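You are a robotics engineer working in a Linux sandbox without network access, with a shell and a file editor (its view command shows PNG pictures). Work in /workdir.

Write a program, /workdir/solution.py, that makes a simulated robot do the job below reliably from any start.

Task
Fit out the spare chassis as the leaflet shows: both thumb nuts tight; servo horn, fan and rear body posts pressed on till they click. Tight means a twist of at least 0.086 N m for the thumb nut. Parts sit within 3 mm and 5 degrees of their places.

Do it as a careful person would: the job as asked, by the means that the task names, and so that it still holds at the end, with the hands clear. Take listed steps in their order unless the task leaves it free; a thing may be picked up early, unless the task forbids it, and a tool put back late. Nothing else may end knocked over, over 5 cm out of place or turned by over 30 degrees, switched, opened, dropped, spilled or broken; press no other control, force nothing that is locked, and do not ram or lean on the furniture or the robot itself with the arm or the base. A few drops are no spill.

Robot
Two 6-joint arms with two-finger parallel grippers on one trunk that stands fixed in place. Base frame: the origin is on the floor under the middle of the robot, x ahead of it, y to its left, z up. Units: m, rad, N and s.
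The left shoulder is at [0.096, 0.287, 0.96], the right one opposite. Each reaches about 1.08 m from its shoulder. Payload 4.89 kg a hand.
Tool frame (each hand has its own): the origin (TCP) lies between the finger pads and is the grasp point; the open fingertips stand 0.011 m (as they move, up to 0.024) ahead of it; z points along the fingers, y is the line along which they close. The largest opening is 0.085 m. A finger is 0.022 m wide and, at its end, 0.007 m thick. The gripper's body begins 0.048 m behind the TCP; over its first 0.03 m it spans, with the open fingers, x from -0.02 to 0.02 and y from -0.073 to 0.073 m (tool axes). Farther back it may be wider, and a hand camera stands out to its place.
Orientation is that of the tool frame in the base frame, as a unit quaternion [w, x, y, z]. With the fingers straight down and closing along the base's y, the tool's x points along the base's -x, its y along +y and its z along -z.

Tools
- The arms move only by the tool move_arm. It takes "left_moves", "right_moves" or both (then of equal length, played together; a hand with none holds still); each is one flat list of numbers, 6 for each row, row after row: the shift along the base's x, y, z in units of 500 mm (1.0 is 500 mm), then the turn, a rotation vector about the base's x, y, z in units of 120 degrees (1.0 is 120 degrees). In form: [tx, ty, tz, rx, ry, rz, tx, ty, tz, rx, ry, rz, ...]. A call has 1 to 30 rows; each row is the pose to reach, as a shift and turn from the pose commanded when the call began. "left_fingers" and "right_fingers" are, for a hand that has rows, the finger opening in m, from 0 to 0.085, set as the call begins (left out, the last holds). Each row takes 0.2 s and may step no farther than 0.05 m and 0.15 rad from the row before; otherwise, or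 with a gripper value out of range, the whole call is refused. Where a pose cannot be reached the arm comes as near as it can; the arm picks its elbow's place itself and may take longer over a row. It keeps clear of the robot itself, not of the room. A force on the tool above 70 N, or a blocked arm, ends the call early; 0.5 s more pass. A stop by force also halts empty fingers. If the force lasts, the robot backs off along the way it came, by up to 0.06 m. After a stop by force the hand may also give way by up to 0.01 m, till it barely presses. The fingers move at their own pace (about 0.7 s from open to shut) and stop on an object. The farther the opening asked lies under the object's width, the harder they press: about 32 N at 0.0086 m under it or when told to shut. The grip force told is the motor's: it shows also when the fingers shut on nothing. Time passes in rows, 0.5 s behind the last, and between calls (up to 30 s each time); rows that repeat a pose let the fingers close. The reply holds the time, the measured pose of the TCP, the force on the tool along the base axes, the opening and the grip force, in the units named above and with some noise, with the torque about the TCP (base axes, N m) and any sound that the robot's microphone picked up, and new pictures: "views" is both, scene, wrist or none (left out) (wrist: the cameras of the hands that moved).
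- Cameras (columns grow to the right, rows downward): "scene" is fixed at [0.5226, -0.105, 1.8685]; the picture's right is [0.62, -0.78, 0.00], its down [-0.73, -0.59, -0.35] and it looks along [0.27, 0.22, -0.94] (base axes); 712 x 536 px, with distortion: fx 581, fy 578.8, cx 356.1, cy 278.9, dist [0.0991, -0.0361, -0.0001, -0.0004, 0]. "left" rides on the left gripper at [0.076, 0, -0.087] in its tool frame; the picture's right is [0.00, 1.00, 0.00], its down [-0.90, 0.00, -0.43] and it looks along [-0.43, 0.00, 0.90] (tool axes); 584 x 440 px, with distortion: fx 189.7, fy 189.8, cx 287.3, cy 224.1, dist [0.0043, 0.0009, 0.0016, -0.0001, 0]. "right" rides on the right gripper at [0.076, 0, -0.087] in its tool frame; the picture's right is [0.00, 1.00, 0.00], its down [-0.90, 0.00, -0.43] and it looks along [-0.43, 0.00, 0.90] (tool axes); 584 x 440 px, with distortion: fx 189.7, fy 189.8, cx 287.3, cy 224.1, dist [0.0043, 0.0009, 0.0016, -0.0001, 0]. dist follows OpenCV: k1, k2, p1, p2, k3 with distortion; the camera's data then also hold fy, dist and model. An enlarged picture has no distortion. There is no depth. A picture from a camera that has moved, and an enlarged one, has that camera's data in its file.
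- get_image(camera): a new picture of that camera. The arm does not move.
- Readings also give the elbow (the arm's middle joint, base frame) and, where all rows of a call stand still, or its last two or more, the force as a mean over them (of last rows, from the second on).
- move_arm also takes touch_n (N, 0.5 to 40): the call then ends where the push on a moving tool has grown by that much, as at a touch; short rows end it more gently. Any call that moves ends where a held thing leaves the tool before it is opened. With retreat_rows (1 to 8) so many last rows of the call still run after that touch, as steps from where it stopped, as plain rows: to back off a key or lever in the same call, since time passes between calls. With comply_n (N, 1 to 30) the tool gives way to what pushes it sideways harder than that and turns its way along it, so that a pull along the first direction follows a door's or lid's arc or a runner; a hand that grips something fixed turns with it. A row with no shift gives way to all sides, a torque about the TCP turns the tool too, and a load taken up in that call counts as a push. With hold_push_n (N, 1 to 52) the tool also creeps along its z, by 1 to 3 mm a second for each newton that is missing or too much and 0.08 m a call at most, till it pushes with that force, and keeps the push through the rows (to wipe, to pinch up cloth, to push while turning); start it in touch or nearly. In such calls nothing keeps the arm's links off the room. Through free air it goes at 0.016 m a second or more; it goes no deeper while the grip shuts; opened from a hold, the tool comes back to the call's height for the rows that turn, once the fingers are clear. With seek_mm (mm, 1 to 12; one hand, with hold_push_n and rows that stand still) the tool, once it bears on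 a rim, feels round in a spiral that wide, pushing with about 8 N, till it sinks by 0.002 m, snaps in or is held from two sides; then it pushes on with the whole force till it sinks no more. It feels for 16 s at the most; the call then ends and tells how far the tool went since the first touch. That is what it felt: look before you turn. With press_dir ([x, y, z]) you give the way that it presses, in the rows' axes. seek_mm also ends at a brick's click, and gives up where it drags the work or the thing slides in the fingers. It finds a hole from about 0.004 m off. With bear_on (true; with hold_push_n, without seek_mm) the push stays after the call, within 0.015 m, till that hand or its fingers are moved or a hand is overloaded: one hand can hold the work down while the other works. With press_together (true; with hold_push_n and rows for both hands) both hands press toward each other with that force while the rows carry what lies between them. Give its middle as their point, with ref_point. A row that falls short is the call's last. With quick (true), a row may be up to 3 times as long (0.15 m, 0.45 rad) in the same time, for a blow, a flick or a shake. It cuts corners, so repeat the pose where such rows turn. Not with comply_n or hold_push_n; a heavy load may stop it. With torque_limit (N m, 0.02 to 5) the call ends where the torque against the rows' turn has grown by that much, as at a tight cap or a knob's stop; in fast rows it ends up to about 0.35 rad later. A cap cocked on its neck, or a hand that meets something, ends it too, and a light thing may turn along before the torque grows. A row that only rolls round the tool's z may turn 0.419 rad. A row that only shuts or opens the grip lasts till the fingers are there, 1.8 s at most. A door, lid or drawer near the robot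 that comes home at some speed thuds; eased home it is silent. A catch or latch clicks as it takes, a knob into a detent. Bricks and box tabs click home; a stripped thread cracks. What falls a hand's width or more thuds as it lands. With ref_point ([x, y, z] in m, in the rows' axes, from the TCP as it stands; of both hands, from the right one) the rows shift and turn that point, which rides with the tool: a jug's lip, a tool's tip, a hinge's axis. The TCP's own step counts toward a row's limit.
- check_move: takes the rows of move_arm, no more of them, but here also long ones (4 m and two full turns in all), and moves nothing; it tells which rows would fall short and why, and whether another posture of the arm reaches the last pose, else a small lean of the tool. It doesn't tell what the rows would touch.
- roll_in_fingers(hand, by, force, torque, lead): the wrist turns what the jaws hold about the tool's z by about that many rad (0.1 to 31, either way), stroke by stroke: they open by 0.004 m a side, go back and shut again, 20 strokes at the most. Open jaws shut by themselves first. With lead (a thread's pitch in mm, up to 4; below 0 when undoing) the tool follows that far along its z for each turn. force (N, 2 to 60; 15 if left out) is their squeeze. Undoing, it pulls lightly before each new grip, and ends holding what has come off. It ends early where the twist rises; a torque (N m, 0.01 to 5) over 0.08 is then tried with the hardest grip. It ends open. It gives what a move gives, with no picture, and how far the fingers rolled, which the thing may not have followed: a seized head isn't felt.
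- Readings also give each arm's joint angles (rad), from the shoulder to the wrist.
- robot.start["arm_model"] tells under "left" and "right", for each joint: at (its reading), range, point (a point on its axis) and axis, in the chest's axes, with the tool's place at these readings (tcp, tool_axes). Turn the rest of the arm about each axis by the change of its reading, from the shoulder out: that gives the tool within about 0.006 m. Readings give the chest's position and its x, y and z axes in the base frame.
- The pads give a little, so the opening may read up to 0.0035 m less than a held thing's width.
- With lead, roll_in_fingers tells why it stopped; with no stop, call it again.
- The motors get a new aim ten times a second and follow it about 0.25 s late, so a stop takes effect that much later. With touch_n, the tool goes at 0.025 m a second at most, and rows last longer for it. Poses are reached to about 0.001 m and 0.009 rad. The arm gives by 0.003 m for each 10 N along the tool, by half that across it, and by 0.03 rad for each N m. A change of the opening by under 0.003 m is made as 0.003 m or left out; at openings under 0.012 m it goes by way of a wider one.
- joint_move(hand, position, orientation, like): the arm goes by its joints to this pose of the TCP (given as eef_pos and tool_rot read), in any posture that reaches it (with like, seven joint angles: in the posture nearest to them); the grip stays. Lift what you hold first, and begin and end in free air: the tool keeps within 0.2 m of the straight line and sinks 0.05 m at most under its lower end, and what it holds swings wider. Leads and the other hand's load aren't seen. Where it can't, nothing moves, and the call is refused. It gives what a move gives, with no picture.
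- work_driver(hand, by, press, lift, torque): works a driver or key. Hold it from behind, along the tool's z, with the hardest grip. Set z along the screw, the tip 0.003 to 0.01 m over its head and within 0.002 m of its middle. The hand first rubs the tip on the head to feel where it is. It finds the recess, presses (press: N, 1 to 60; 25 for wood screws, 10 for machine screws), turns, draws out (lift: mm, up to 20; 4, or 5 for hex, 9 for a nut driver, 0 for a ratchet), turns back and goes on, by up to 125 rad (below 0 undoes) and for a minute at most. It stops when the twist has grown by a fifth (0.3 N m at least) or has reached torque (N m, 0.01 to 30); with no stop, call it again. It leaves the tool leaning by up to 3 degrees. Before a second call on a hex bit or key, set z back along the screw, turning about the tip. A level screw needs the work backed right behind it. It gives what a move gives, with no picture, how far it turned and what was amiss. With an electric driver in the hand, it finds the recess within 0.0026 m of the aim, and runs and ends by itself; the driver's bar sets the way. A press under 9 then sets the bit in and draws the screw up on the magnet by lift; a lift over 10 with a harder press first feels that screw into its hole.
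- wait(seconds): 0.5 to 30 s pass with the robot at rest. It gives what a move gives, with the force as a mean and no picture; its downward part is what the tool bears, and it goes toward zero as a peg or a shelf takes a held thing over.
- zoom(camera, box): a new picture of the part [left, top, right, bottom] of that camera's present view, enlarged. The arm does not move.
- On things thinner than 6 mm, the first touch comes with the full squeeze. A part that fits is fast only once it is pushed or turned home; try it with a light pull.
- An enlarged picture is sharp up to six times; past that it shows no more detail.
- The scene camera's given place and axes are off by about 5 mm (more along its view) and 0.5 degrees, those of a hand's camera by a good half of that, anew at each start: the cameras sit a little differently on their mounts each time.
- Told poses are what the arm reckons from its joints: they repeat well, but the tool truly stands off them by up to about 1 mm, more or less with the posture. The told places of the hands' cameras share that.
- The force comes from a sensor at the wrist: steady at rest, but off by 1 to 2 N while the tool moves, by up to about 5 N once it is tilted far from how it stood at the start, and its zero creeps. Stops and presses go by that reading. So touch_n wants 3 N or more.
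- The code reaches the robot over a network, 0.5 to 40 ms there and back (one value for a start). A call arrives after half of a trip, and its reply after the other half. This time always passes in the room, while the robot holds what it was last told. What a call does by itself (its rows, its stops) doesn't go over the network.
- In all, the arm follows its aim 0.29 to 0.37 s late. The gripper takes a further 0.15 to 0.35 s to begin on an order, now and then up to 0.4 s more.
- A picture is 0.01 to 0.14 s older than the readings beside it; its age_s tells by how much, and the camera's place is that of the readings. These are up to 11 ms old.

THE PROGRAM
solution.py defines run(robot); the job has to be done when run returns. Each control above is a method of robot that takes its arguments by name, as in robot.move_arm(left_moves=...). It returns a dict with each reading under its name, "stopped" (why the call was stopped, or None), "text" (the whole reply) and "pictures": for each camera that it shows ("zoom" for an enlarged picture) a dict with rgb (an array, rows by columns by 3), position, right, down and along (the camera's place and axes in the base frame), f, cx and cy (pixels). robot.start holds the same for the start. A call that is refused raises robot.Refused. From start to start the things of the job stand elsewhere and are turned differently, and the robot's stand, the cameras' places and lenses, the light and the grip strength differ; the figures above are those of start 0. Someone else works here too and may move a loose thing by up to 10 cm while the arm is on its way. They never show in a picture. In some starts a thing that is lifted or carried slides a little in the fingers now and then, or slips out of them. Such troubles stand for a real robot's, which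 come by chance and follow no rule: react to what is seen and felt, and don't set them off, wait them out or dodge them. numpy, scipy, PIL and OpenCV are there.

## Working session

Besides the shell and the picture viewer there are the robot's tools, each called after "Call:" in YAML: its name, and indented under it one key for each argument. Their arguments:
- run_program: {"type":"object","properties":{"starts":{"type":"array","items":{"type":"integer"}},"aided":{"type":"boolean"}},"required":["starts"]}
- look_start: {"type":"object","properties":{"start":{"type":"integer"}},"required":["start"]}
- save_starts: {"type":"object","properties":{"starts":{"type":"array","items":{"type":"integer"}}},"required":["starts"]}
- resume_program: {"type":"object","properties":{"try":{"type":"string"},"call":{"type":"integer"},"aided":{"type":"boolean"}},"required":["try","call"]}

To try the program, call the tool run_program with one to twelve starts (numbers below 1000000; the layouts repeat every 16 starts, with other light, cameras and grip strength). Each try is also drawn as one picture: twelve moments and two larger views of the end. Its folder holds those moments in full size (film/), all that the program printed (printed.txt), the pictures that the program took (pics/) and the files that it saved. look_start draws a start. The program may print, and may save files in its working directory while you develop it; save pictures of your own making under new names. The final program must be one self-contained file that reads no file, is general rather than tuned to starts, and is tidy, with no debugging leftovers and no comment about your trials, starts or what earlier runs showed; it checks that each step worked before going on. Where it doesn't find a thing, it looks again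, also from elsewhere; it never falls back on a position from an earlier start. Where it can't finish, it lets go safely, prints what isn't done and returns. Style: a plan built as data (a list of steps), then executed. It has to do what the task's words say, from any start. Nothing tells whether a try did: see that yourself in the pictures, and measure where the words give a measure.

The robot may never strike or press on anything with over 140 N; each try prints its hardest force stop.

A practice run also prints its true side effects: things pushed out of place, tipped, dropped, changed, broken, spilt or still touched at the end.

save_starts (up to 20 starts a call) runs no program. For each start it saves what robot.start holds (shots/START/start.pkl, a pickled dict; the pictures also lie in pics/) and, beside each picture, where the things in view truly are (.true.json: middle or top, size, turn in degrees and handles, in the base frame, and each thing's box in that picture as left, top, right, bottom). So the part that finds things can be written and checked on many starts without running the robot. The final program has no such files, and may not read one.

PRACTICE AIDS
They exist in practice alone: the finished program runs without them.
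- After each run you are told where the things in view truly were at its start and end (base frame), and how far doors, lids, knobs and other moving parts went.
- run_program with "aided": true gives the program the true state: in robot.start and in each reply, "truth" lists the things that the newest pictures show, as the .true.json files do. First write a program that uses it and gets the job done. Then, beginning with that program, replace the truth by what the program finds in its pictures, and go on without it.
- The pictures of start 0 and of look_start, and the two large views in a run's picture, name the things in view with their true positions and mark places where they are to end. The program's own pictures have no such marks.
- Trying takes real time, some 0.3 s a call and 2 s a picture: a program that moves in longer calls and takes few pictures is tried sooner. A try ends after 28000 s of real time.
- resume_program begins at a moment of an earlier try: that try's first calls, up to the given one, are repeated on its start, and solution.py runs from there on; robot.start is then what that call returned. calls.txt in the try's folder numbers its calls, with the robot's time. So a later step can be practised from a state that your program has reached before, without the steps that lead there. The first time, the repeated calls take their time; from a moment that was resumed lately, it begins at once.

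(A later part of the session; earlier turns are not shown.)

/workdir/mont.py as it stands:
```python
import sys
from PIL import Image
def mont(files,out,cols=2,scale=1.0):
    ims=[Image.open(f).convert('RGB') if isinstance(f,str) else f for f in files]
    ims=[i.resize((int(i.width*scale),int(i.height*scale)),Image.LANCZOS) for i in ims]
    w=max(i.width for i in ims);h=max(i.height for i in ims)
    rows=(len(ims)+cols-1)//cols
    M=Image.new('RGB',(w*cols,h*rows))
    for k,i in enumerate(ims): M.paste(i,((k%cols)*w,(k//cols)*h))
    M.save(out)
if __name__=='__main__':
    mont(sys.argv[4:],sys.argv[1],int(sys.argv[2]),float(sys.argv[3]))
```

View /workdir/runs/003_start0/film.png

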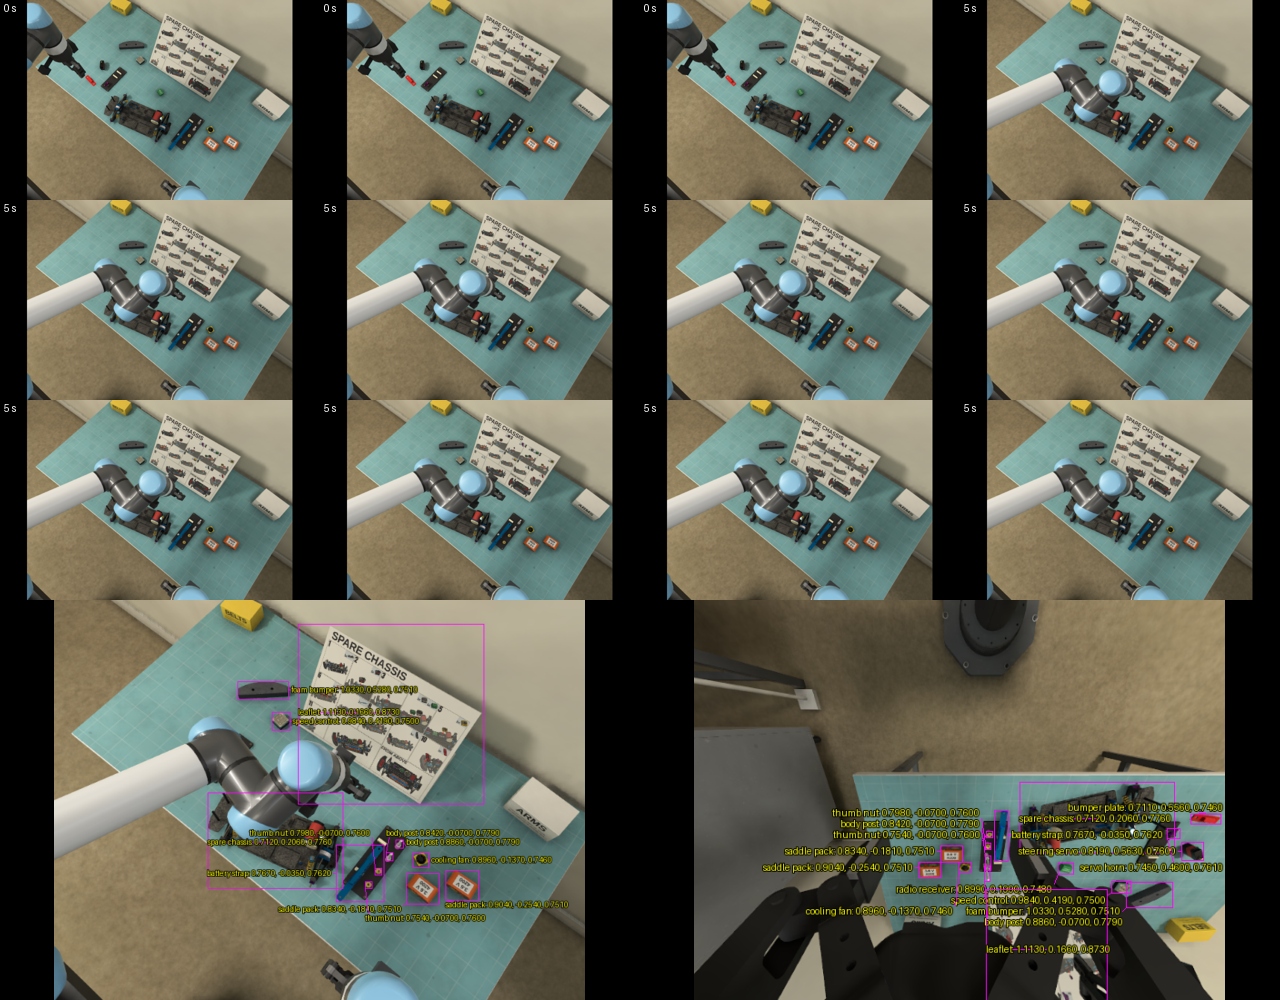

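View /workdir/runs/003_start0/pics/005_zoom.png

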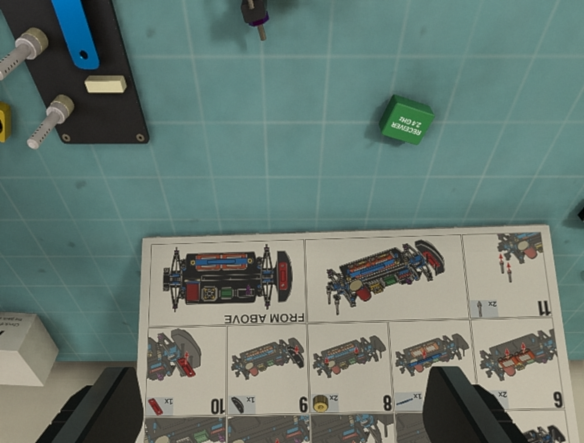

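View /workdir/runs/003_start0/pics/002_zoom.png

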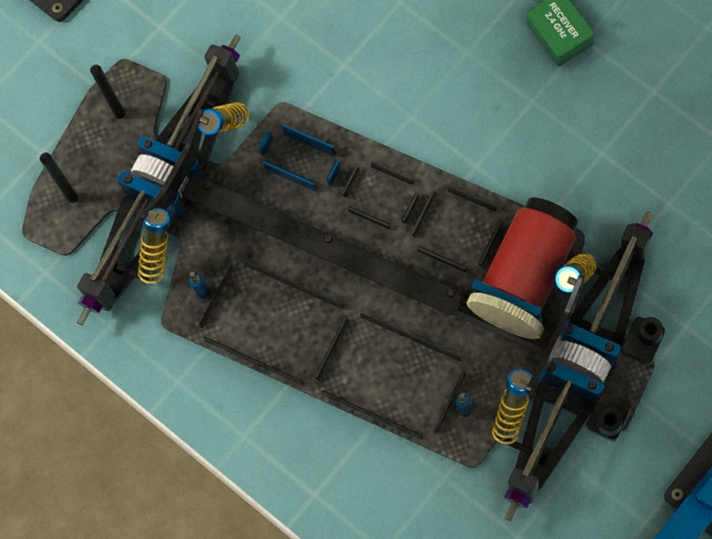

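```bash
cd /workdir; cat > devlib.py <<'E'
import numpy as np, pickle, time
from PIL import Image
from scipy.spatial.transform import Rotation as Rot
def q2R(q): return Rot.from_quat([q[1],q[2],q[3],q[0]]).as_matrix()
DOWN=np.diag([-1.,1,-1])
def Rz(a): return Rot.from_euler('z',a,degrees=True).as_matrix()
def Ry(a): return Rot.from_euler('y',a,degrees=True).as_matrix()
def Rx(a): return Rot.from_euler('x',a,degrees=True).as_matrix()
CAM=np.array([0.076,0,-0.087])
class Dev:
    def __init__(s,robot):
        s.r=robot; s.last=robot.start
        s.cmd={h:(np.array(s.last[h+'_eef_pos']),q2R(s.last[h+'_tool_rot'])) for h in('left','right')}
        s.pic={}
    def goto(s,hand,p,R,**kw):
        p0,R0=s.cmd[hand]
        d=np.array(p)-p0; rv=Rot.from_matrix(R@R0.T).as_rotvec()
        n=int(max(np.linalg.norm(d)/0.045,np.linalg.norm(rv)/0.14))+1
        rows=[]
        for k in range(1,n+1):
            rows+=list(d*k/n/0.5)+list(rv*k/n/np.radians(120))
        r=s.r.move_arm(**{hand+'_moves':[float(x) for x in rows]},**kw)
        s.cmd[hand]=(np.array(p,float),R); s.last=r
        return r
    def look(s,hand,target,dist,yaw=0,tilt=0):
        """camera above the target, optical axis on it; tilt 0 = camera axis vertical"""
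        R=Rz(yaw)@Ry(25.5-tilt)@DOWN
        along=R@np.array([-0.43,0,0.90]);along/=np.linalg.norm(along)
        return s.goto(hand,np.array(target)-along*dist-R@CAM,R)
    def zoom(s,cam,c=(287,224),k=3):
        W,H=(712,536) if cam=='scene' else (584,440)
        return s.r.zoom(camera=cam,box=[int(c[0]-W/k/2),int(c[1]-H/k/2),int(c[0]+W/k/2),int(c[1]+H/k/2)])
E
cat > ex.py <<'E'
def run(robot):
    d=Dev(robot)
    d.goto('left',[0.5,0.5,1.1],DOWN)
    for y in (45,125,205):
        for x in (260,365,470):
            d.zoom('scene',(x,y),6)
E
cat devlib.py ex.py > solution.py
```

```text
(no output)
```

Call:
run_program:
  starts: [4]

```text
start 4: the program ran to its end; ended at 3 s after 10 calls; force stops 0; side effects: none; picture: runs/004_start4/film.png
truly, at the start (base frame, m): spare chassis middle [0.748, 0.054, 0.776], turned -96.0 degrees; saddle pack middle [0.627, -0.276, 0.751], turned -91.0 degrees; saddle pack middle [0.892, -0.293, 0.751], turned -136.0 degrees; battery strap middle [0.773, -0.361, 0.746], turned 87.0 degrees; steering servo middle [0.667, 0.344, 0.76], turned -14.0 degrees; radio receiver middle [0.946, 0.221, 0.748], turned 91.0 degrees; speed control middle [0.979, 0.344, 0.75], turned -45.0 degrees; foam bumper middle [0.941, 0.464, 0.751], turned -165.0 degrees; bumper plate middle [0.801, 0.357, 0.75], turned 82.0 degrees; thumb nut middle [0.765, -0.205, 0.751], turned -101.0 degrees; body post middle [0.842, -0.22, 0.779], turned -90.0 degrees; thumb nut middle [0.811, -0.206, 0.751], turned -98.0 degrees; body post middle [0.886, -0.22, 0.779], turned -90.0 degrees; servo horn middle [0.745, 0.31, 0.761], turned -90.0 degrees; cooling fan middle [0.967, 0.093, 0.746], turned -3.0 degrees
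truly, at the end (base frame, m): spare chassis middle [0.748, 0.054, 0.776], turned -96.0 degrees; saddle pack middle [0.627, -0.276, 0.751], turned -91.0 degrees; saddle pack middle [0.892, -0.293, 0.751], turned -136.0 degrees; battery strap middle [0.773, -0.361, 0.746], turned 87.0 degrees; steering servo middle [0.667, 0.344, 0.76], turned -14.0 degrees; radio receiver middle [0.946, 0.221, 0.748], turned 91.0 degrees; speed control middle [0.979, 0.344, 0.75], turned -45.0 degrees; foam bumper middle [0.941, 0.464, 0.751], turned -165.0 degrees; bumper plate middle [0.801, 0.357, 0.75], turned 82.0 degrees; thumb nut middle [0.765, -0.205, 0.751], turned -101.0 degrees; body post middle [0.842, -0.22, 0.779], turned -90.0 degrees; thumb nut middle [0.811, -0.206, 0.751], turned -98.0 degrees; body post middle [0.886, -0.22, 0.779], turned -90.0 degrees; servo horn middle [0.745, 0.31, 0.761], turned -90.0 degrees; cooling fan middle [0.967, 0.093, 0.746], turned -3.0 degrees
```

```bash
cd /workdir; cat > an.py <<'E'
import json, numpy as np, cv2, glob
from PIL import Image
def load(p):
    j=json.load(open(p[:-4]+'.json'))
    d={k:(np.array(v) if isinstance(v,list) else v) for k,v in j.items()}
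    d['rgb']=np.array(Image.open(p).convert('RGB'))
    return d
def project(c,P):
    q=np.asarray(P,float)-c['position']
    z=q@c['along'];x=q@c['right']/z;y=q@c['down']/z
    if 'dist' in c:
        k1,k2,p1,p2,k3=c['dist'];r2=x*x+y*y;g=1+k1*r2+k2*r2*r2+k3*r2**3
        x,y=x*g+2*p1*x*y+p2*(r2+2*x*x),y*g+p1*(r2+2*y*y)+2*p2*x*y
    return np.stack([c['f']*x+c['cx'],c.get('fy',c['f'])*y+c['cy']],-1)
def ray(c,uv):
    uv=np.asarray(uv,float)
    x=(uv[...,0]-c['cx'])/c['f'];y=(uv[...,1]-c['cy'])/c.get('fy',c['f'])
    return x[...,None]*c['right']+y[...,None]*c['down']+c['along']
def at_z(c,uv,z):
    r=ray(c,uv);return c['position']+r*((z-c['position'][2])/r[...,2])[...,None]
def warp(c,origin,ex,ey,w,h,res):
    u,v=np.meshgrid(np.arange(w),np.arange(h))
    P=np.asarray(origin)+u[...,None]*res*np.asarray(ex)+v[...,None]*res*np.asarray(ey)
    m=project(c,P).astype(np.float32)
    H,W=c['rgb'].shape[:2]
    ok=(m[...,0]>1)&(m[...,0]<W-2)&(m[...,1]>1)&(m[...,1]<H-2)
    return cv2.remap(c['rgb'],m[...,0],m[...,1],cv2.INTER_CUBIC),ok
E
python3 - <<'E'
from an import *
fs=sorted(glob.glob('runs/004_start4/pics/*zoom.png'))
c0=load('runs/004_start4/pics/000_scene.png')
# mosaic in the scene cam's plane
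out=np.zeros((1300,1900,3),np.uint8)
for f in fs:
    c=load(f); print(f,c['f'],c['cx'],c['cy'],c['rgb'].shape)
    F=645*6.0
    o=c0['position']+c0['along']+c0['right']*(205-356)/645+c0['down']*(0-275)/645
    im,ok=warp(c,o,c0['right'],c0['down'],1900,1300,1/F)
    out[ok]=im[ok]
Image.fromarray(out).save('v/leaf.png')
E
```

```text
runs/004_start4/pics/002_zoom.png 3907.8 932.7 1667.0 (539, 712, 3)
runs/004_start4/pics/003_zoom.png 3894.2 305.5 1661.2 (539, 712, 3)
runs/004_start4/pics/004_zoom.png 3910.5 -321.4 1668.2 (539, 712, 3)
runs/004_start4/pics/005_zoom.png 3891.5 933.3 1195.7 (539, 712, 3)
runs/004_start4/pics/006_zoom.png 3875.4 305.5 1193.6 (539, 712, 3)
runs/004_start4/pics/007_zoom.png 3896.9 -322.7 1196.5 (539, 712, 3)
runs/004_start4/pics/008_zoom.png 3886.2 934.4 717.4 (539, 712, 3)
runs/004_start4/pics/009_zoom.png 3864.7 305.6 715.3 (539, 712, 3)
runs/004_start4/pics/010_zoom.png 3891.5 -323.7 717.7 (539, 712, 3)
```

View /workdir/v/leaf.png

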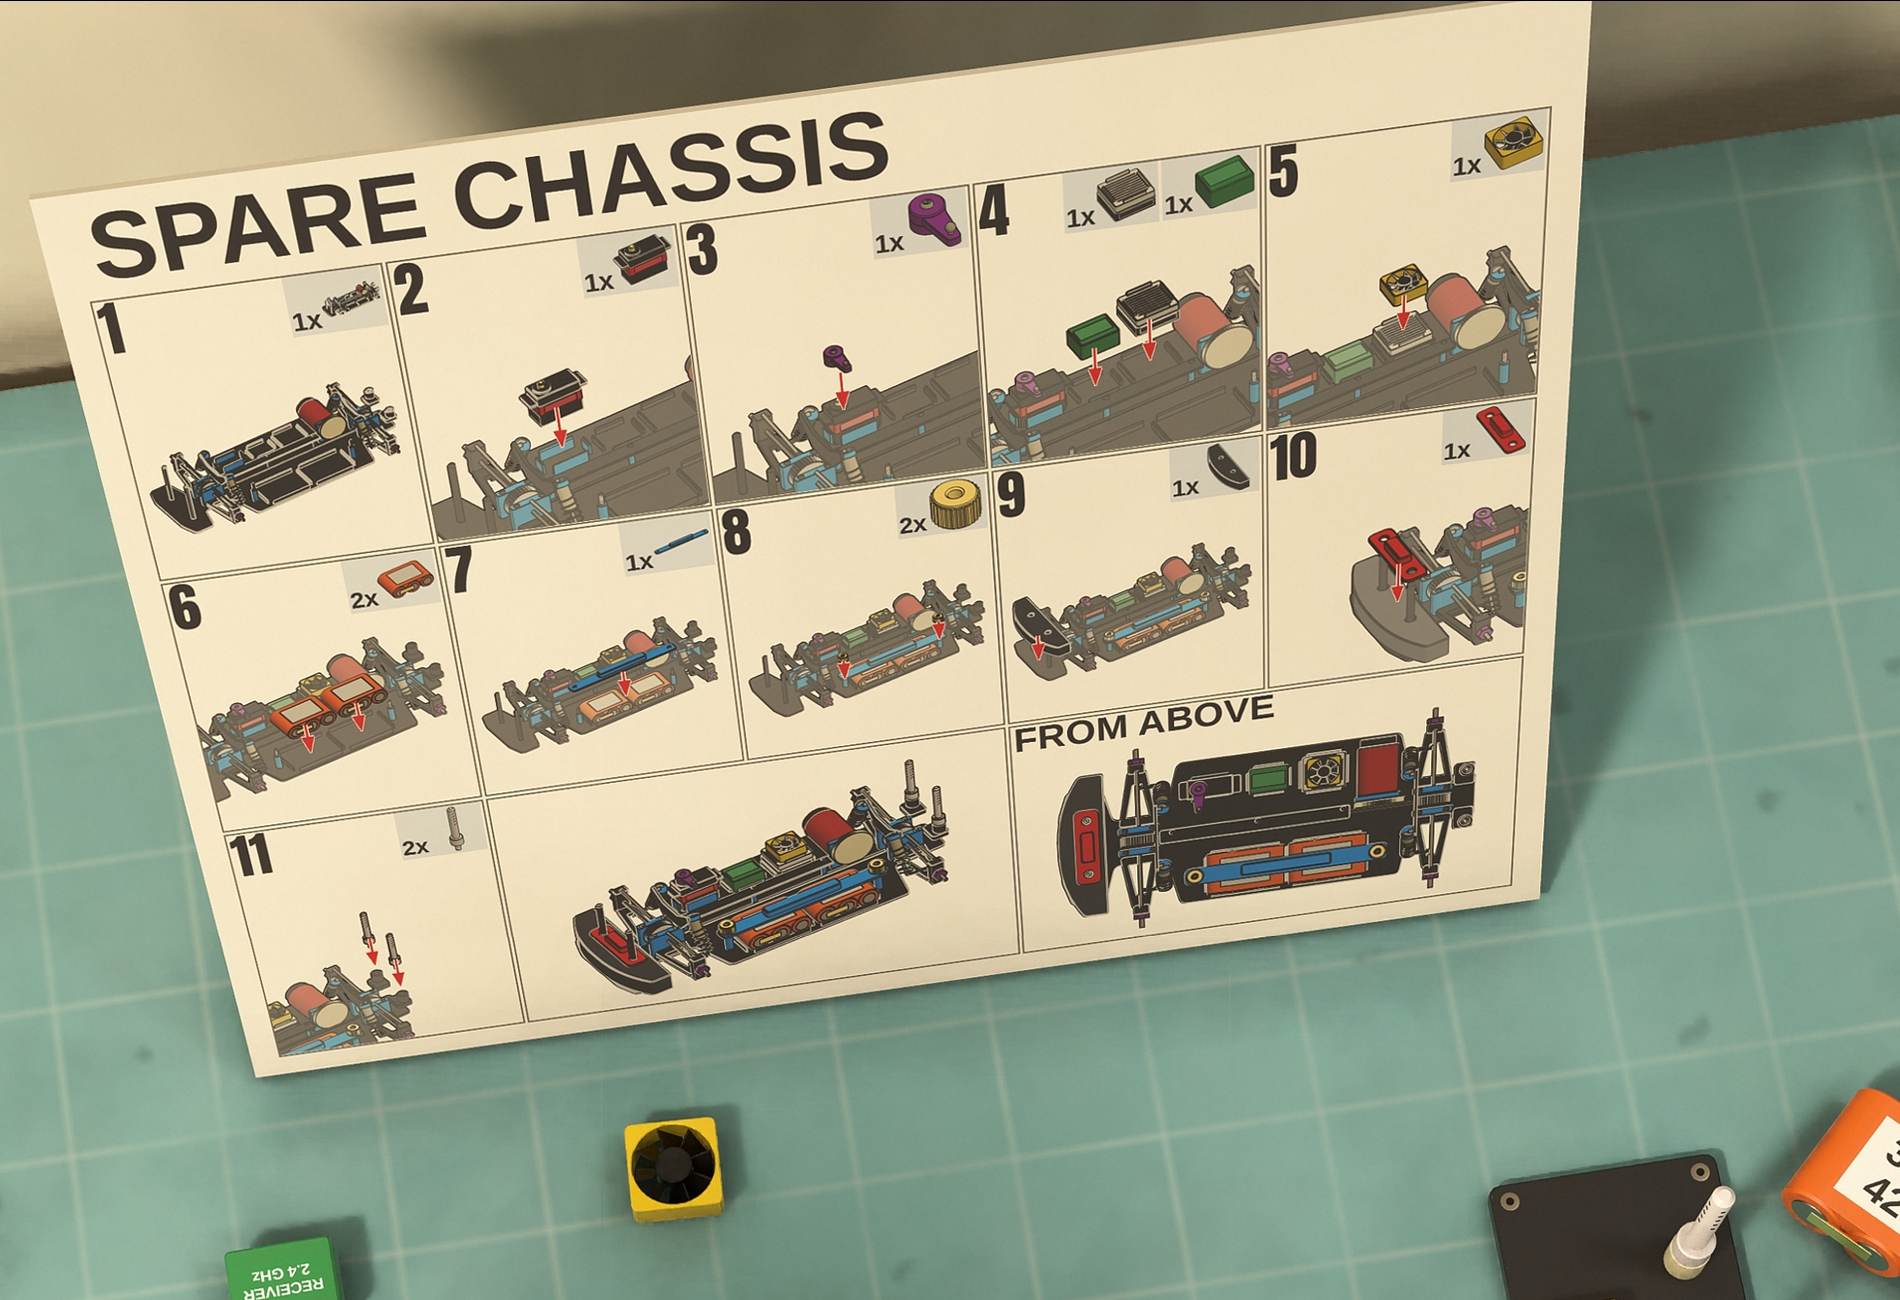

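```bash
cd /workdir
cat > ex.py <<'E'
def run(robot):
    d=Dev(robot)
    T=robot.start['truth']
    def shots(hand,c,dist=0.2,k=6,views=((0,0),(0,-35),(90,-35),(-90,-35))):
        for yaw,tilt in views:
            d.goto(hand,d.cmd[hand][0]*[1,1,0]+[0,0,0.95],d.cmd[hand][1])
            r=d.look(hand,c,dist,yaw,tilt)
            d.zoom(hand,(287,224),k)
    for t in T:
        n=t['name'];c=np.array(t['centre'])
        if n=='spare chassis': continue
        hand='left' if c[1]>0.1 else 'right'
        k=6 if max(t['size'])<0.08 else 3
        print(n,hand)
        shots(hand,c,0.22,k,((0,0),(0,55),(90,55)) if c[0]<0.95 else ((0,0),(0,55),(30,55)))
E
cat devlib.py ex.py > solution.py
```

```text
(no output)
```

Call:
run_program:
  starts: [0]
  aided: true

```text
start 0: the program ran to its end; ended at 158 s after 126 calls; force stops 3, the hardest at 94 N; side effects: sc chassis is still touched; sc pack is still touched; picture: runs/005_start0/film.png
truly, at the start (base frame, m): spare chassis middle [0.712, 0.206, 0.776], turned -76.0 degrees; saddle pack middle [0.904, -0.254, 0.751], turned 92.0 degrees; saddle pack middle [0.834, -0.181, 0.751], turned 89.0 degrees; battery strap middle [0.767, -0.035, 0.762], turned -1.0 degrees; steering servo middle [0.819, 0.563, 0.76], turned -142.0 degrees; radio receiver middle [0.899, 0.199, 0.748], turned -107.0 degrees; speed control middle [0.984, 0.419, 0.75], turned 82.0 degrees; foam bumper middle [1.033, 0.528, 0.751], turned -138.0 degrees; bumper plate middle [0.711, 0.556, 0.746], turned -98.0 degrees; thumb nut middle [0.754, -0.07, 0.76], turned -90.0 degrees; body post middle [0.842, -0.07, 0.779], turned -90.0 degrees; thumb nut middle [0.798, -0.07, 0.76], turned -90.0 degrees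; body post middle [0.886, -0.07, 0.779], turned -90.0 degrees; servo horn middle [0.745, 0.46, 0.761], turned -90.0 degrees; cooling fan middle [0.896, -0.137, 0.746], turned 62.0 degrees
truly, at the end (base frame, m): spare chassis middle [0.723, 0.201, 0.776], turned -78.0 degrees; saddle pack middle [0.904, -0.254, 0.751], turned 92.0 degrees; saddle pack middle [0.757, -0.197, 0.751], turned 83.0 degrees; battery strap middle [0.767, -0.035, 0.762], turned -1.0 degrees; steering servo middle [0.819, 0.563, 0.76], turned -142.0 degrees; radio receiver middle [0.899, 0.199, 0.748], turned -107.0 degrees; speed control middle [0.984, 0.419, 0.75], turned 82.0 degrees; foam bumper middle [1.033, 0.528, 0.751], turned -138.0 degrees; bumper plate middle [0.711, 0.556, 0.746], turned -98.0 degrees; thumb nut middle [0.754, -0.069, 0.76], turned -93.0 degrees; body post middle [0.834, -0.17, 0.745], turned 90.0 degrees; thumb nut middle [0.798, -0.07, 0.76], turned -90.0 degrees; body post middle [0.886, -0.07, 0.779], turned -90.0 degrees; servo horn middle [0.745, 0.46, 0.761], turned -90.0 degrees; cooling fan middle [0.896, -0.137, 0.746], turned 62.0 degrees; arm carton middle [1.195, -0.3, 0.77], turned -96.0 degrees
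saddle pack right
saddle pack right
battery strap right
steering servo left
radio receiver left
speed control left
foam bumper left
bumper plate left
thumb nut right
body post right
thumb nut right
body post right
servo horn left
cooling fan right
```

View /workdir/runs/005_start0/film.png

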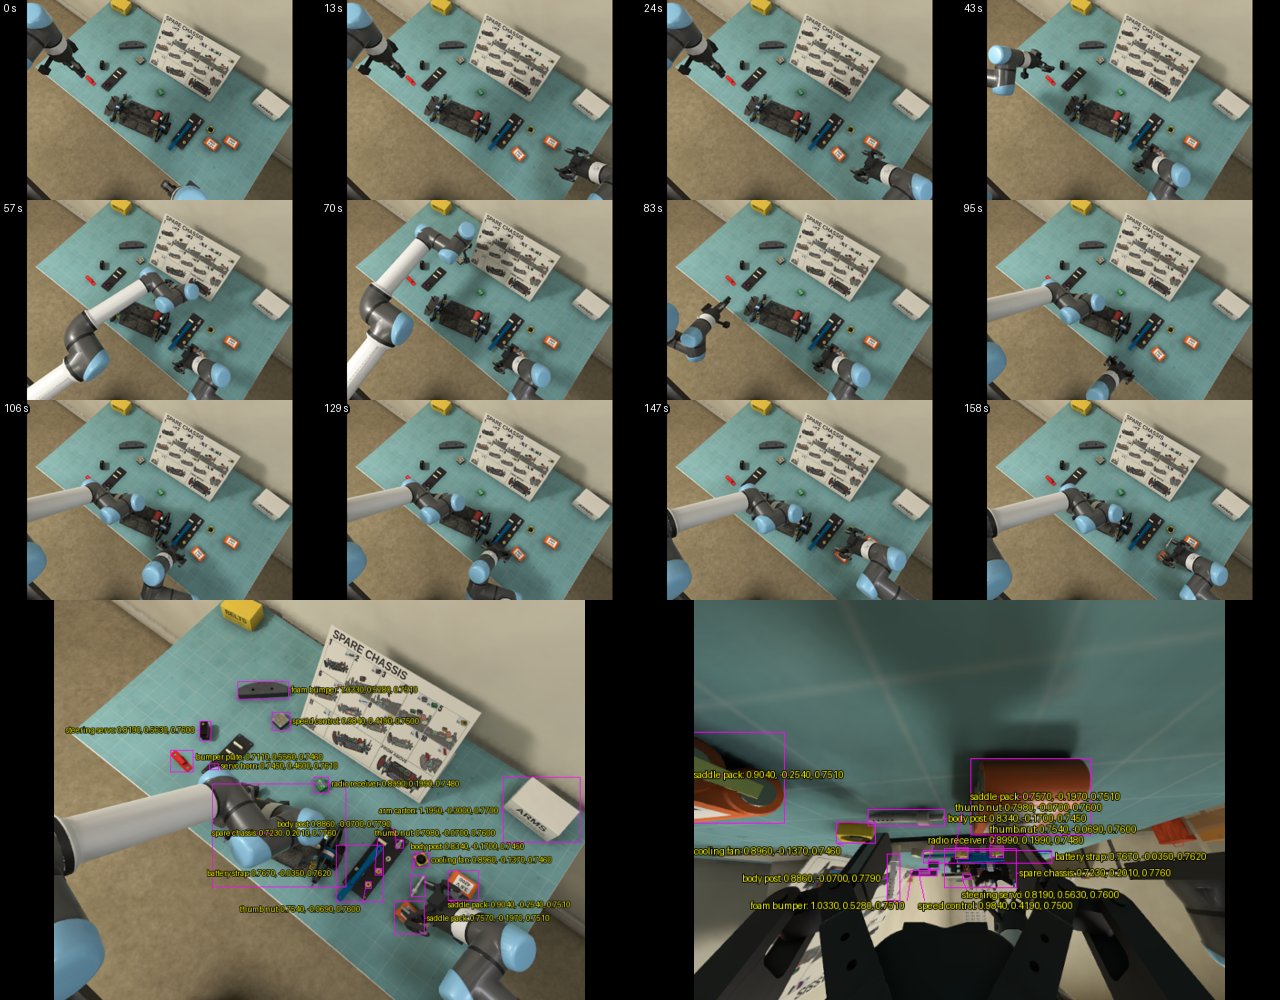

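```bash
cd /workdir; grep -v "zoom$\|move_arm$" runs/005_start0/calls.txt; python3 - <<'E'
from mont import mont
import glob
fs=sorted(glob.glob('runs/005_start0/pics/*zoom.png'));print(len(fs))
mont(fs[0:9],'v/a.png',3,1.0)
mont(fs[9:18],'v/b.png',3,1.0)
mont(fs[18:30],'v/c.png',3,1.0)
mont(fs[30:42],'v/d.png',3,1.0)
E
```

```text
42
```

View /workdir/v/a.png

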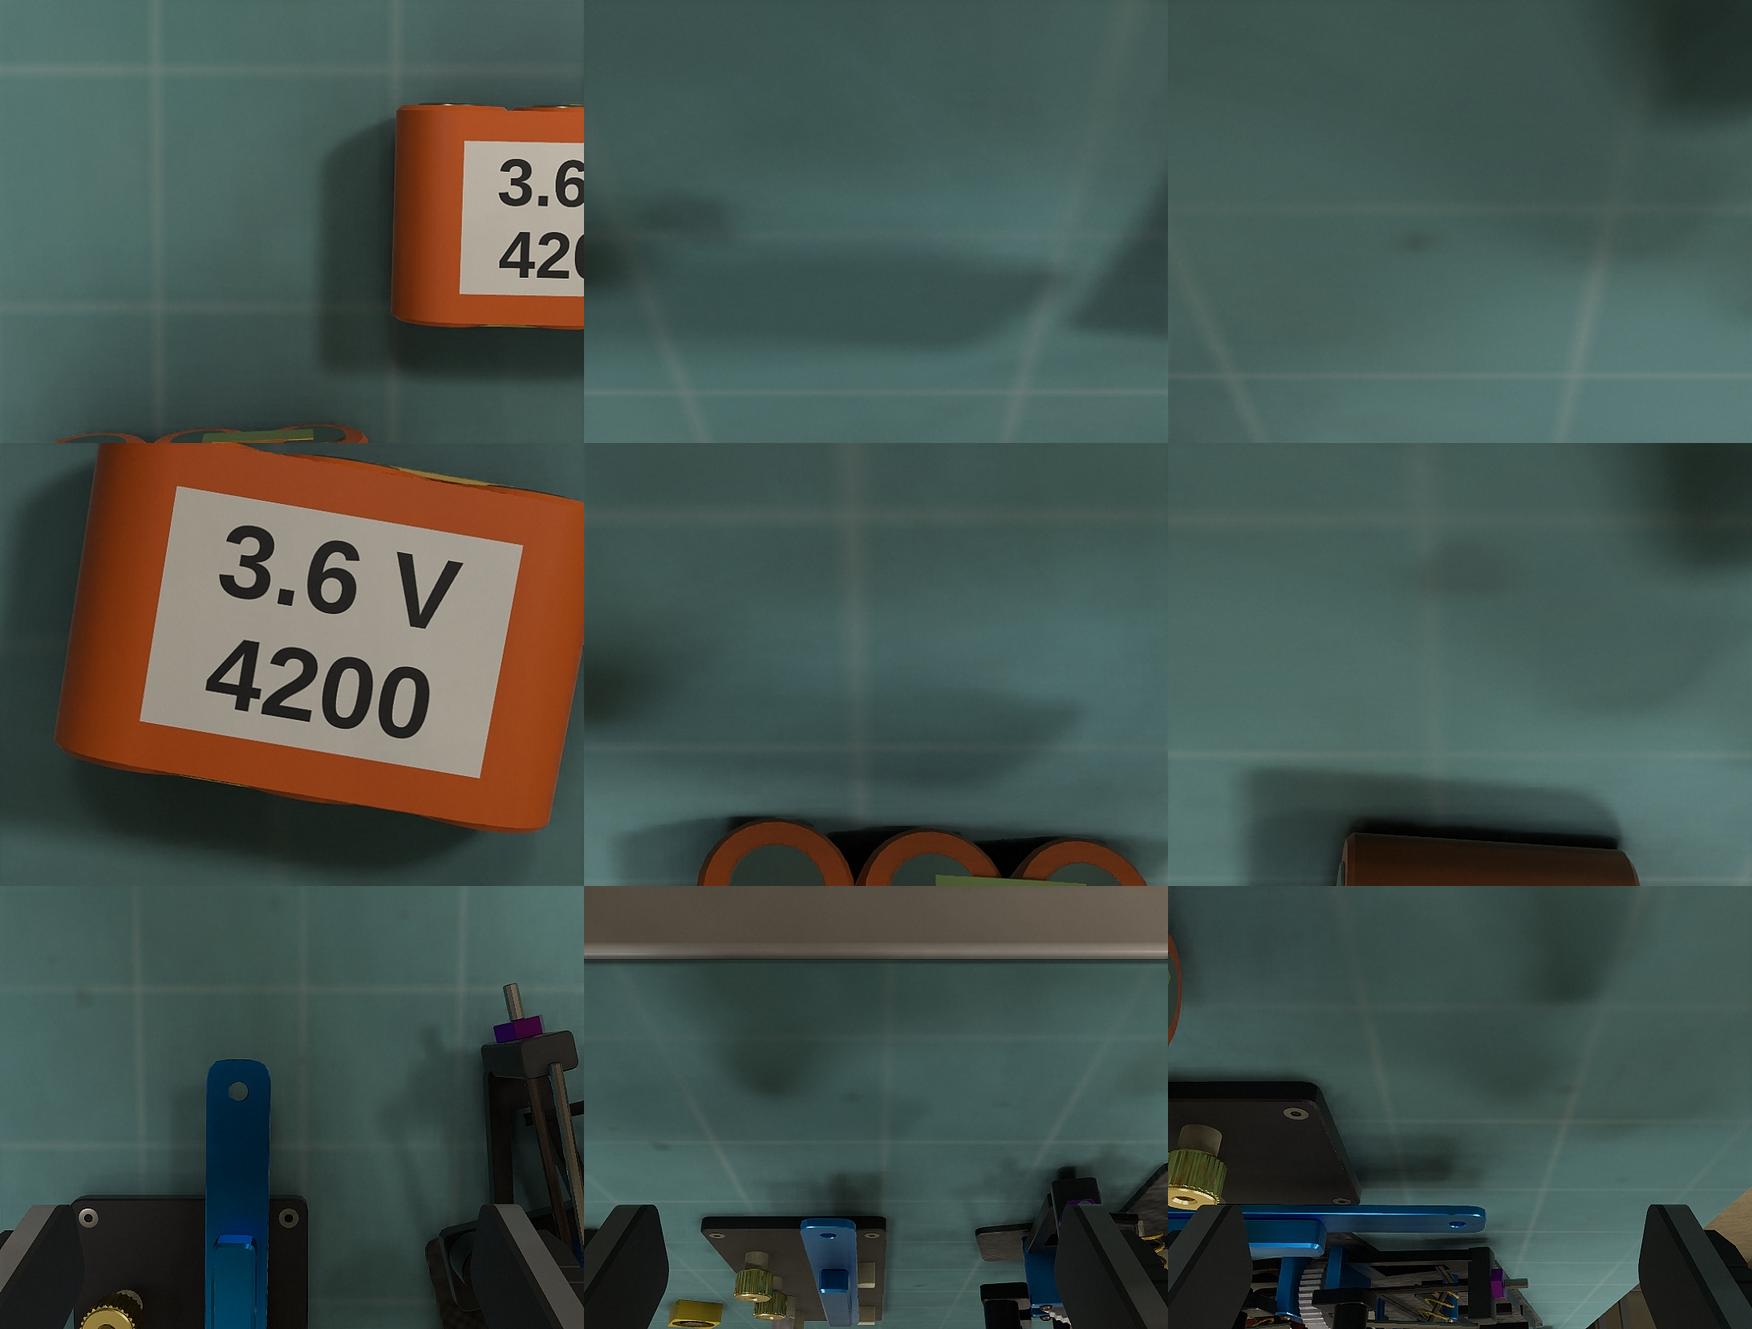

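```bash
cd /workdir; for i in 003 006 009 012 015 018 021; do cat runs/005_start0/pics/${i}_zoom.json; echo; done; head -12 runs/005_start0/calls.txt; python3 -c "
import json
for t in json.load(open('shots/0/pics/000_scene.true.json'))['things'][:3]: print(t)"
```

```text
{"position": [0.8166, -0.2397, 0.984], "right": [-0.0024, 1.0, 0.0006], "down": [0.996, 0.0023, 0.0893], "along": [0.0893, 0.0009, -0.996], "f": 1141.6, "cx": 296.8, "cy": 225.0, "age_s": 0.055}




{"position": [0.572, -0.1673, 0.8045], "right": [-0.0026, 1.0, 0.0018], "down": [0.497, -0.0002, 0.8678], "along": [0.8678, 0.0031, -0.497], "f": 1141.6, "cx": 296.8, "cy": 225.0, "age_s": 0.024}
{"position": [0.7555, -0.3499, 0.8041], "right": [-1.0, -0.0006, -0.0032], "down": [-0.0032, 0.4939, 0.8696], "along": [0.001, 0.8696, -0.4939], "f": 1141.6, "cx": 296.8, "cy": 225.0, "age_s": 0.057}
1 1.5 s move_arm
2 4.0 s move_arm
3 4.0 s zoom
4 4.8 s move_arm
5 7.0 s move_arm
6 7.0 s zoom
7 8.4 s move_arm
8 11.4 s move_arm
9 11.4 s zoom
10 12.6 s move_arm
11 15.8 s move_arm
12 15.8 s zoom
{'name': 'spare chassis', 'centre': [0.712, 0.206, 0.776], 'size': [0.364, 0.188, 0.072], 'yaw': -76.0, 'tilt': 0, 'foot_top_z': [0.74, 0.812], 'box': [206, 249, 387, 386]}
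{'name': 'saddle pack', 'centre': [0.904, -0.254, 0.751], 'size': [0.069, 0.045, 0.023], 'yaw': 92.0, 'tilt': 0, 'foot_top_z': [0.74, 0.763], 'box': [525, 362, 569, 402]}
{'name': 'saddle pack', 'centre': [0.834, -0.181, 0.751], 'size': [0.069, 0.045, 0.023], 'yaw': 89.0, 'tilt': 0, 'foot_top_z': [0.74, 0.763], 'box': [472, 366, 516, 407]}cat: runs/005_start0/pics/006_zoom.json: No such file or directory
cat: runs/005_start0/pics/009_zoom.json: No such file or directory
cat: runs/005_start0/pics/012_zoom.json: No such file or directory
cat: runs/005_start0/pics/015_zoom.json: No such file or directory
```

```bash
cd /workdir; python3 - <<'E'
import glob,json
for f in sorted(glob.glob('runs/005_start0/pics/*zoom.json'))[:14]:
    j=json.load(open(f));print(f[-13:],j['position'],j['along'],j['f'])
E
```

```text
003_zoom.json [0.8166, -0.2397, 0.984] [0.0893, 0.0009, -0.996] 1141.6
007_zoom.json [0.642, -0.2399, 0.8035] [0.8693, 0.0014, -0.4942] 1141.6
010_zoom.json [0.825, -0.4229, 0.8042] [-0.0016, 0.8693, -0.4943] 1141.6
014_zoom.json [0.7441, -0.166, 0.9047] [0.0948, -0.0019, -0.9955] 1141.6
018_zoom.json [0.572, -0.1673, 0.8045] [0.8678, 0.0031, -0.497] 1141.6
021_zoom.json [0.7555, -0.3499, 0.8041] [0.001, 0.8696, -0.4939] 1141.6
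025_zoom.json [0.6775, -0.021, 0.9165] [0.0917, -0.001, -0.9958] 568.7
029_zoom.json [0.505, -0.021, 0.8155] [0.8682, 0.0032, -0.4962] 568.7
032_zoom.json [0.6878, -0.2039, 0.8152] [0.003, 0.87, -0.4932] 568.7
036_zoom.json [0.8139, 0.5619, 0.9801] [0.0111, -0.0018, -0.9999] 1141.6
039_zoom.json [0.6333, 0.5619, 0.8157] [0.8248, 0.0006, -0.5653] 1141.6
043_zoom.json [0.8136, 0.381, 0.8148] [-0.0014, 0.8252, -0.5649] 1141.6
047_zoom.json [0.8511, 0.2347, 0.9092] [0.1553, 0.1964, -0.9681] 1141.6
050_zoom.json [0.7084, 0.2443, 0.779] [0.8735, 0.1978, -0.4449] 1141.6
```

```bash
cd /workdir
python3 - <<'E'
import pickle,json,numpy as np
from scipy.spatial.transform import Rotation as Rot
np.set_printoptions(precision=4,suppress=True,linewidth=200)
def q2R(q): return Rot.from_quat([q[1],q[2],q[3],q[0]]).as_matrix()
for s in range(16):
    d=pickle.load(open(f'shots/{s}/start.pkl','rb'))
    out=[]
    for h in('left','right'):
        c=d[h];R=np.array(d['arm_model'][h]['tool_axes']).T
        out+=[(R.T@(c['position']-d[h+'_eef_pos'])), R.T@c['along'], c['f'],c['cx'],c['cy'],c['rgb'].shape]
    print(s,*out[:6],out[6],out[8],d['arm_model']['left']['point'][0],d['chest position'],d['scene']['rgb'].shape)
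for s in range(16):
    th={}
    for c in ['scene','left','right']:
        for t in json.load(open(f'shots/{s}/pics/000_{c}.true.json'))['things']:
            th[(t['name'],tuple(t['centre']))]=t
    o=[]
    for t in th.values():
        c=np.array(t['centre'][:2]);l=np.linalg.norm(c-[.06,.42]);r=np.linalg.norm(c-[.06,-.42])
        if min(l,r)>0.89 or t['name']=='spare chassis': o.append(f"{t['name'].split()[-1]} {l:.2f}/{r:.2f}")
    print(s,'; '.join(o))
E
python3 mont.py v/a.png 4 0.8 shots/{0,1,2,3,4,5,6,7}/pics/000_left.png
```

```text
Traceback (most recent call last):
  File "<stdin>", line 9, in <module>
KeyError: 'left'
```

View /workdir/v/a.png

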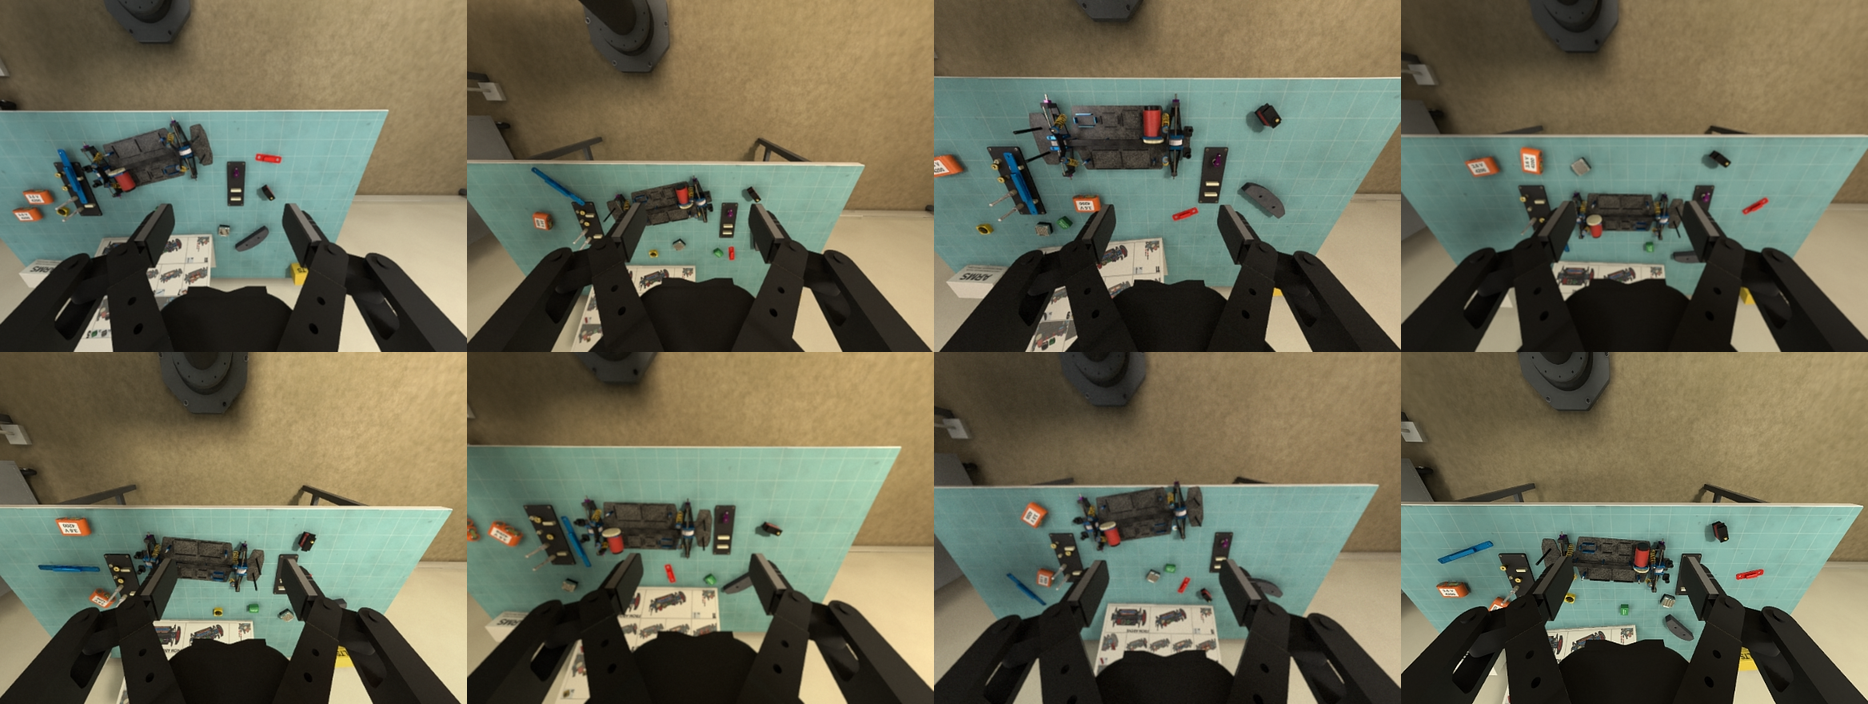

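```bash
cd /workdir; python3 - <<'E'
import pickle,json,numpy as np
from scipy.spatial.transform import Rotation as Rot
np.set_printoptions(precision=4,suppress=True,linewidth=200)
for s in range(16):
    d=pickle.load(open(f'shots/{s}/start.pkl','rb'))
    P=d.get('pictures',d)
    out=[]
    for h in('left','right'):
        c=P[h];R=np.array(d['arm_model'][h]['tool_axes']).T
        out+=[(R.T@(c['position']-d[h+'_eef_pos'])), R.T@c['along'], c['f'],c['cx'],c['cy'],c['rgb'].shape[:2]]
    print(s,*out[:6],out[8],d['arm_model']['left']['point'][0],d['chest position'][2],P['scene']['rgb'].shape[:2])
for s in range(16):
    th={}
    for c in ['scene','left','right']:
        for t in json.load(open(f'shots/{s}/pics/000_{c}.true.json'))['things']:
            th[(t['name'],tuple(t['centre']))]=t
    o=[]
    for t in th.values():
        c=np.array(t['centre'][:2]);l=np.linalg.norm(c-[.06,.42]);r=np.linalg.norm(c-[.06,-.42])
        if min(l,r)>0.89 or t['name']=='spare chassis': o.append(f"{t['name'].split()[-1]} {l:.2f}/{r:.2f}")
    print(s,'; '.join(o))
E
```

```text
0 [ 0.0765  0.0003 -0.0869] [-0.4312 -0.0004  0.9023] 189.7 287.3 224.1 (440, 584) 189.7 [0.06, 0.42, 0.0] 0.9599 (536, 712)
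1 [ 0.077   0.     -0.0867] [-0.4296  0.0007  0.9031] 189.7 287.3 224.1 (440, 584) 189.7 [0.06, 0.42, 0.0] 0.9599 (536, 712)
2 [ 0.0756 -0.0002 -0.0869] [-0.4298  0.0014  0.9029] 189.7 287.3 224.1 (440, 584) 189.7 [0.06, 0.42, 0.0] 0.9601 (536, 712)
3 [ 0.0768  0.0003 -0.0867] [-0.4288  0.0006  0.9034] 189.7 287.3 224.1 (440, 584) 189.7 [0.06, 0.42, 0.0] 0.96 (536, 712)
4 [ 0.0761 -0.0004 -0.0867] [-0.43   -0.0016  0.9029] 189.7 287.3 224.1 (440, 584) 189.7 [0.06, 0.42, 0.0] 0.9602 (536, 712)
5 [ 0.0764  0.0007 -0.0869] [-0.4304  0.0016  0.9027] 189.7 287.3 224.1 (440, 584) 189.7 [0.06, 0.42, 0.0] 0.9598 (536, 712)
6 [ 0.0758  0.0002 -0.0868] [-0.4297 -0.0023  0.903 ] 189.7 287.3 224.1 (440, 584) 189.7 [0.06, 0.42, 0.0] 0.9599 (536, 712)
7 [ 0.077   0.0001 -0.0865] [-0.4307  0.0009  0.9025] 189.7 287.3 224.1 (440, 584) 189.7 [0.06, 0.42, 0.0] 0.96 (536, 712)
8 [ 0.0758  0.0003 -0.0865] [-0.4301  0.0016  0.9028] 189.7 287.3 224.1 (440, 584) 189.7 [0.06, 0.42, 0.0] 0.9598 (536, 712)
9 [ 0.0758  0.0002 -0.0867] [-0.431  -0.0011  0.9024] 189.7 287.3 224.1 (440, 584) 189.7 [0.06, 0.42, 0.0] 0.96 (536, 712)
10 [ 0.0759 -0.0007 -0.0867] [-0.4298 -0.0011  0.9029] 189.7 287.3 224.1 (440, 584) 189.7 [0.06, 0.42, 0.0] 0.96 (536, 712)
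11 [ 0.0764  0.0004 -0.0867] [-0.4292  0.0004  0.9031] 189.7 287.3 224.1 (440, 584) 189.7 [0.06, 0.42, 0.0] 0.9601 (536, 712)
12 [ 0.0763  0.0006 -0.087 ] [-0.4305 -0.0007  0.9025] 189.7 287.3 224.1 (440, 584) 189.7 [0.06, 0.42, 0.0] 0.9598 (536, 712)
13 [ 0.0756 -0.0002 -0.0868] [-0.4285 -0.0003  0.9035] 189.7 287.3 224.1 (440, 584) 189.7 [0.06, 0.42, 0.0] 0.9599 (536, 712)
14 [ 0.0762  0.0006 -0.0867] [-0.428   0.0004  0.9037] 189.7 287.3 224.1 (440, 584) 189.7 [0.06, 0.42, 0.0] 0.96 (536, 712)
15 [ 0.0758  0.0002 -0.0868] [-0.4299 -0.0012  0.9029] 189.7 287.3 224.1 (440, 584) 189.7 [0.06, 0.42, 0.0] 0.9602 (536, 712)
0 chassis 0.69/0.90; control 0.92/1.25; bumper 0.98/1.36; post 0.96/0.90
1 chassis 0.69/0.96; pack 0.95/1.03; receiver 0.90/1.27; plate 0.92/1.32; post 0.94/0.92; fan 0.93/1.11
2 chassis 0.69/0.87; receiver 0.99/0.98; control 1.04/0.97; fan 1.14/0.93
3 chassis 0.78/1.03; strap 0.92/0.97; receiver 0.91/1.20; bumper 0.96/1.34; post 0.94/0.92; fan 1.03/1.00
4 chassis 0.78/0.84; receiver 0.91/1.09; control 0.92/1.20; fan 0.96/1.04
5 chassis 0.74/1.02; receiver 0.92/1.28; control 1.03/1.03; bumper 0.94/1.37; plate 0.90/1.18; post 0.94/0.92; fan 0.92/1.09
6 chassis 0.63/0.91; pack 0.98/0.89; strap 1.09/0.93; servo 0.92/1.28; bumper 0.92/1.42; post 0.94/0.92; fan 1.05/1.05
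7 chassis 0.70/0.97; pack 1.01/0.92; receiver 0.89/1.15; bumper 0.99/1.36; post 0.94/0.92
8 chassis 0.75/0.82; pack 0.94/0.90; receiver 0.96/1.16; control 0.91/1.00
9 chassis 0.79/0.96; pack 1.14/1.02; receiver 0.94/1.08; control 0.91/1.12; bumper 0.91/1.29; plate 0.89/1.19; fan 0.98/1.01
10 chassis 0.71/0.86; pack 1.02/0.98; bumper 0.98/1.32; fan 0.94/1.06
11 chassis 0.76/0.87; control 1.07/0.97; plate 0.92/1.23; fan 0.95/0.93
12 chassis 0.77/0.80; strap 1.03/0.95; receiver 0.92/1.19; control 0.90/1.08
13 chassis 0.68/0.91; pack 1.12/0.92; control 1.01/1.04; plate 0.92/1.27; post 0.96/0.90; fan 0.91/1.01
14 chassis 0.80/0.95; pack 1.10/0.92; receiver 0.95/1.33; control 1.05/1.01; fan 1.00/1.05
15 chassis 0.81/0.88; pack 1.14/0.90; control 1.01/1.06; bumper 0.92/1.15; plate 0.90/1.27; fan 1.02/0.98
```

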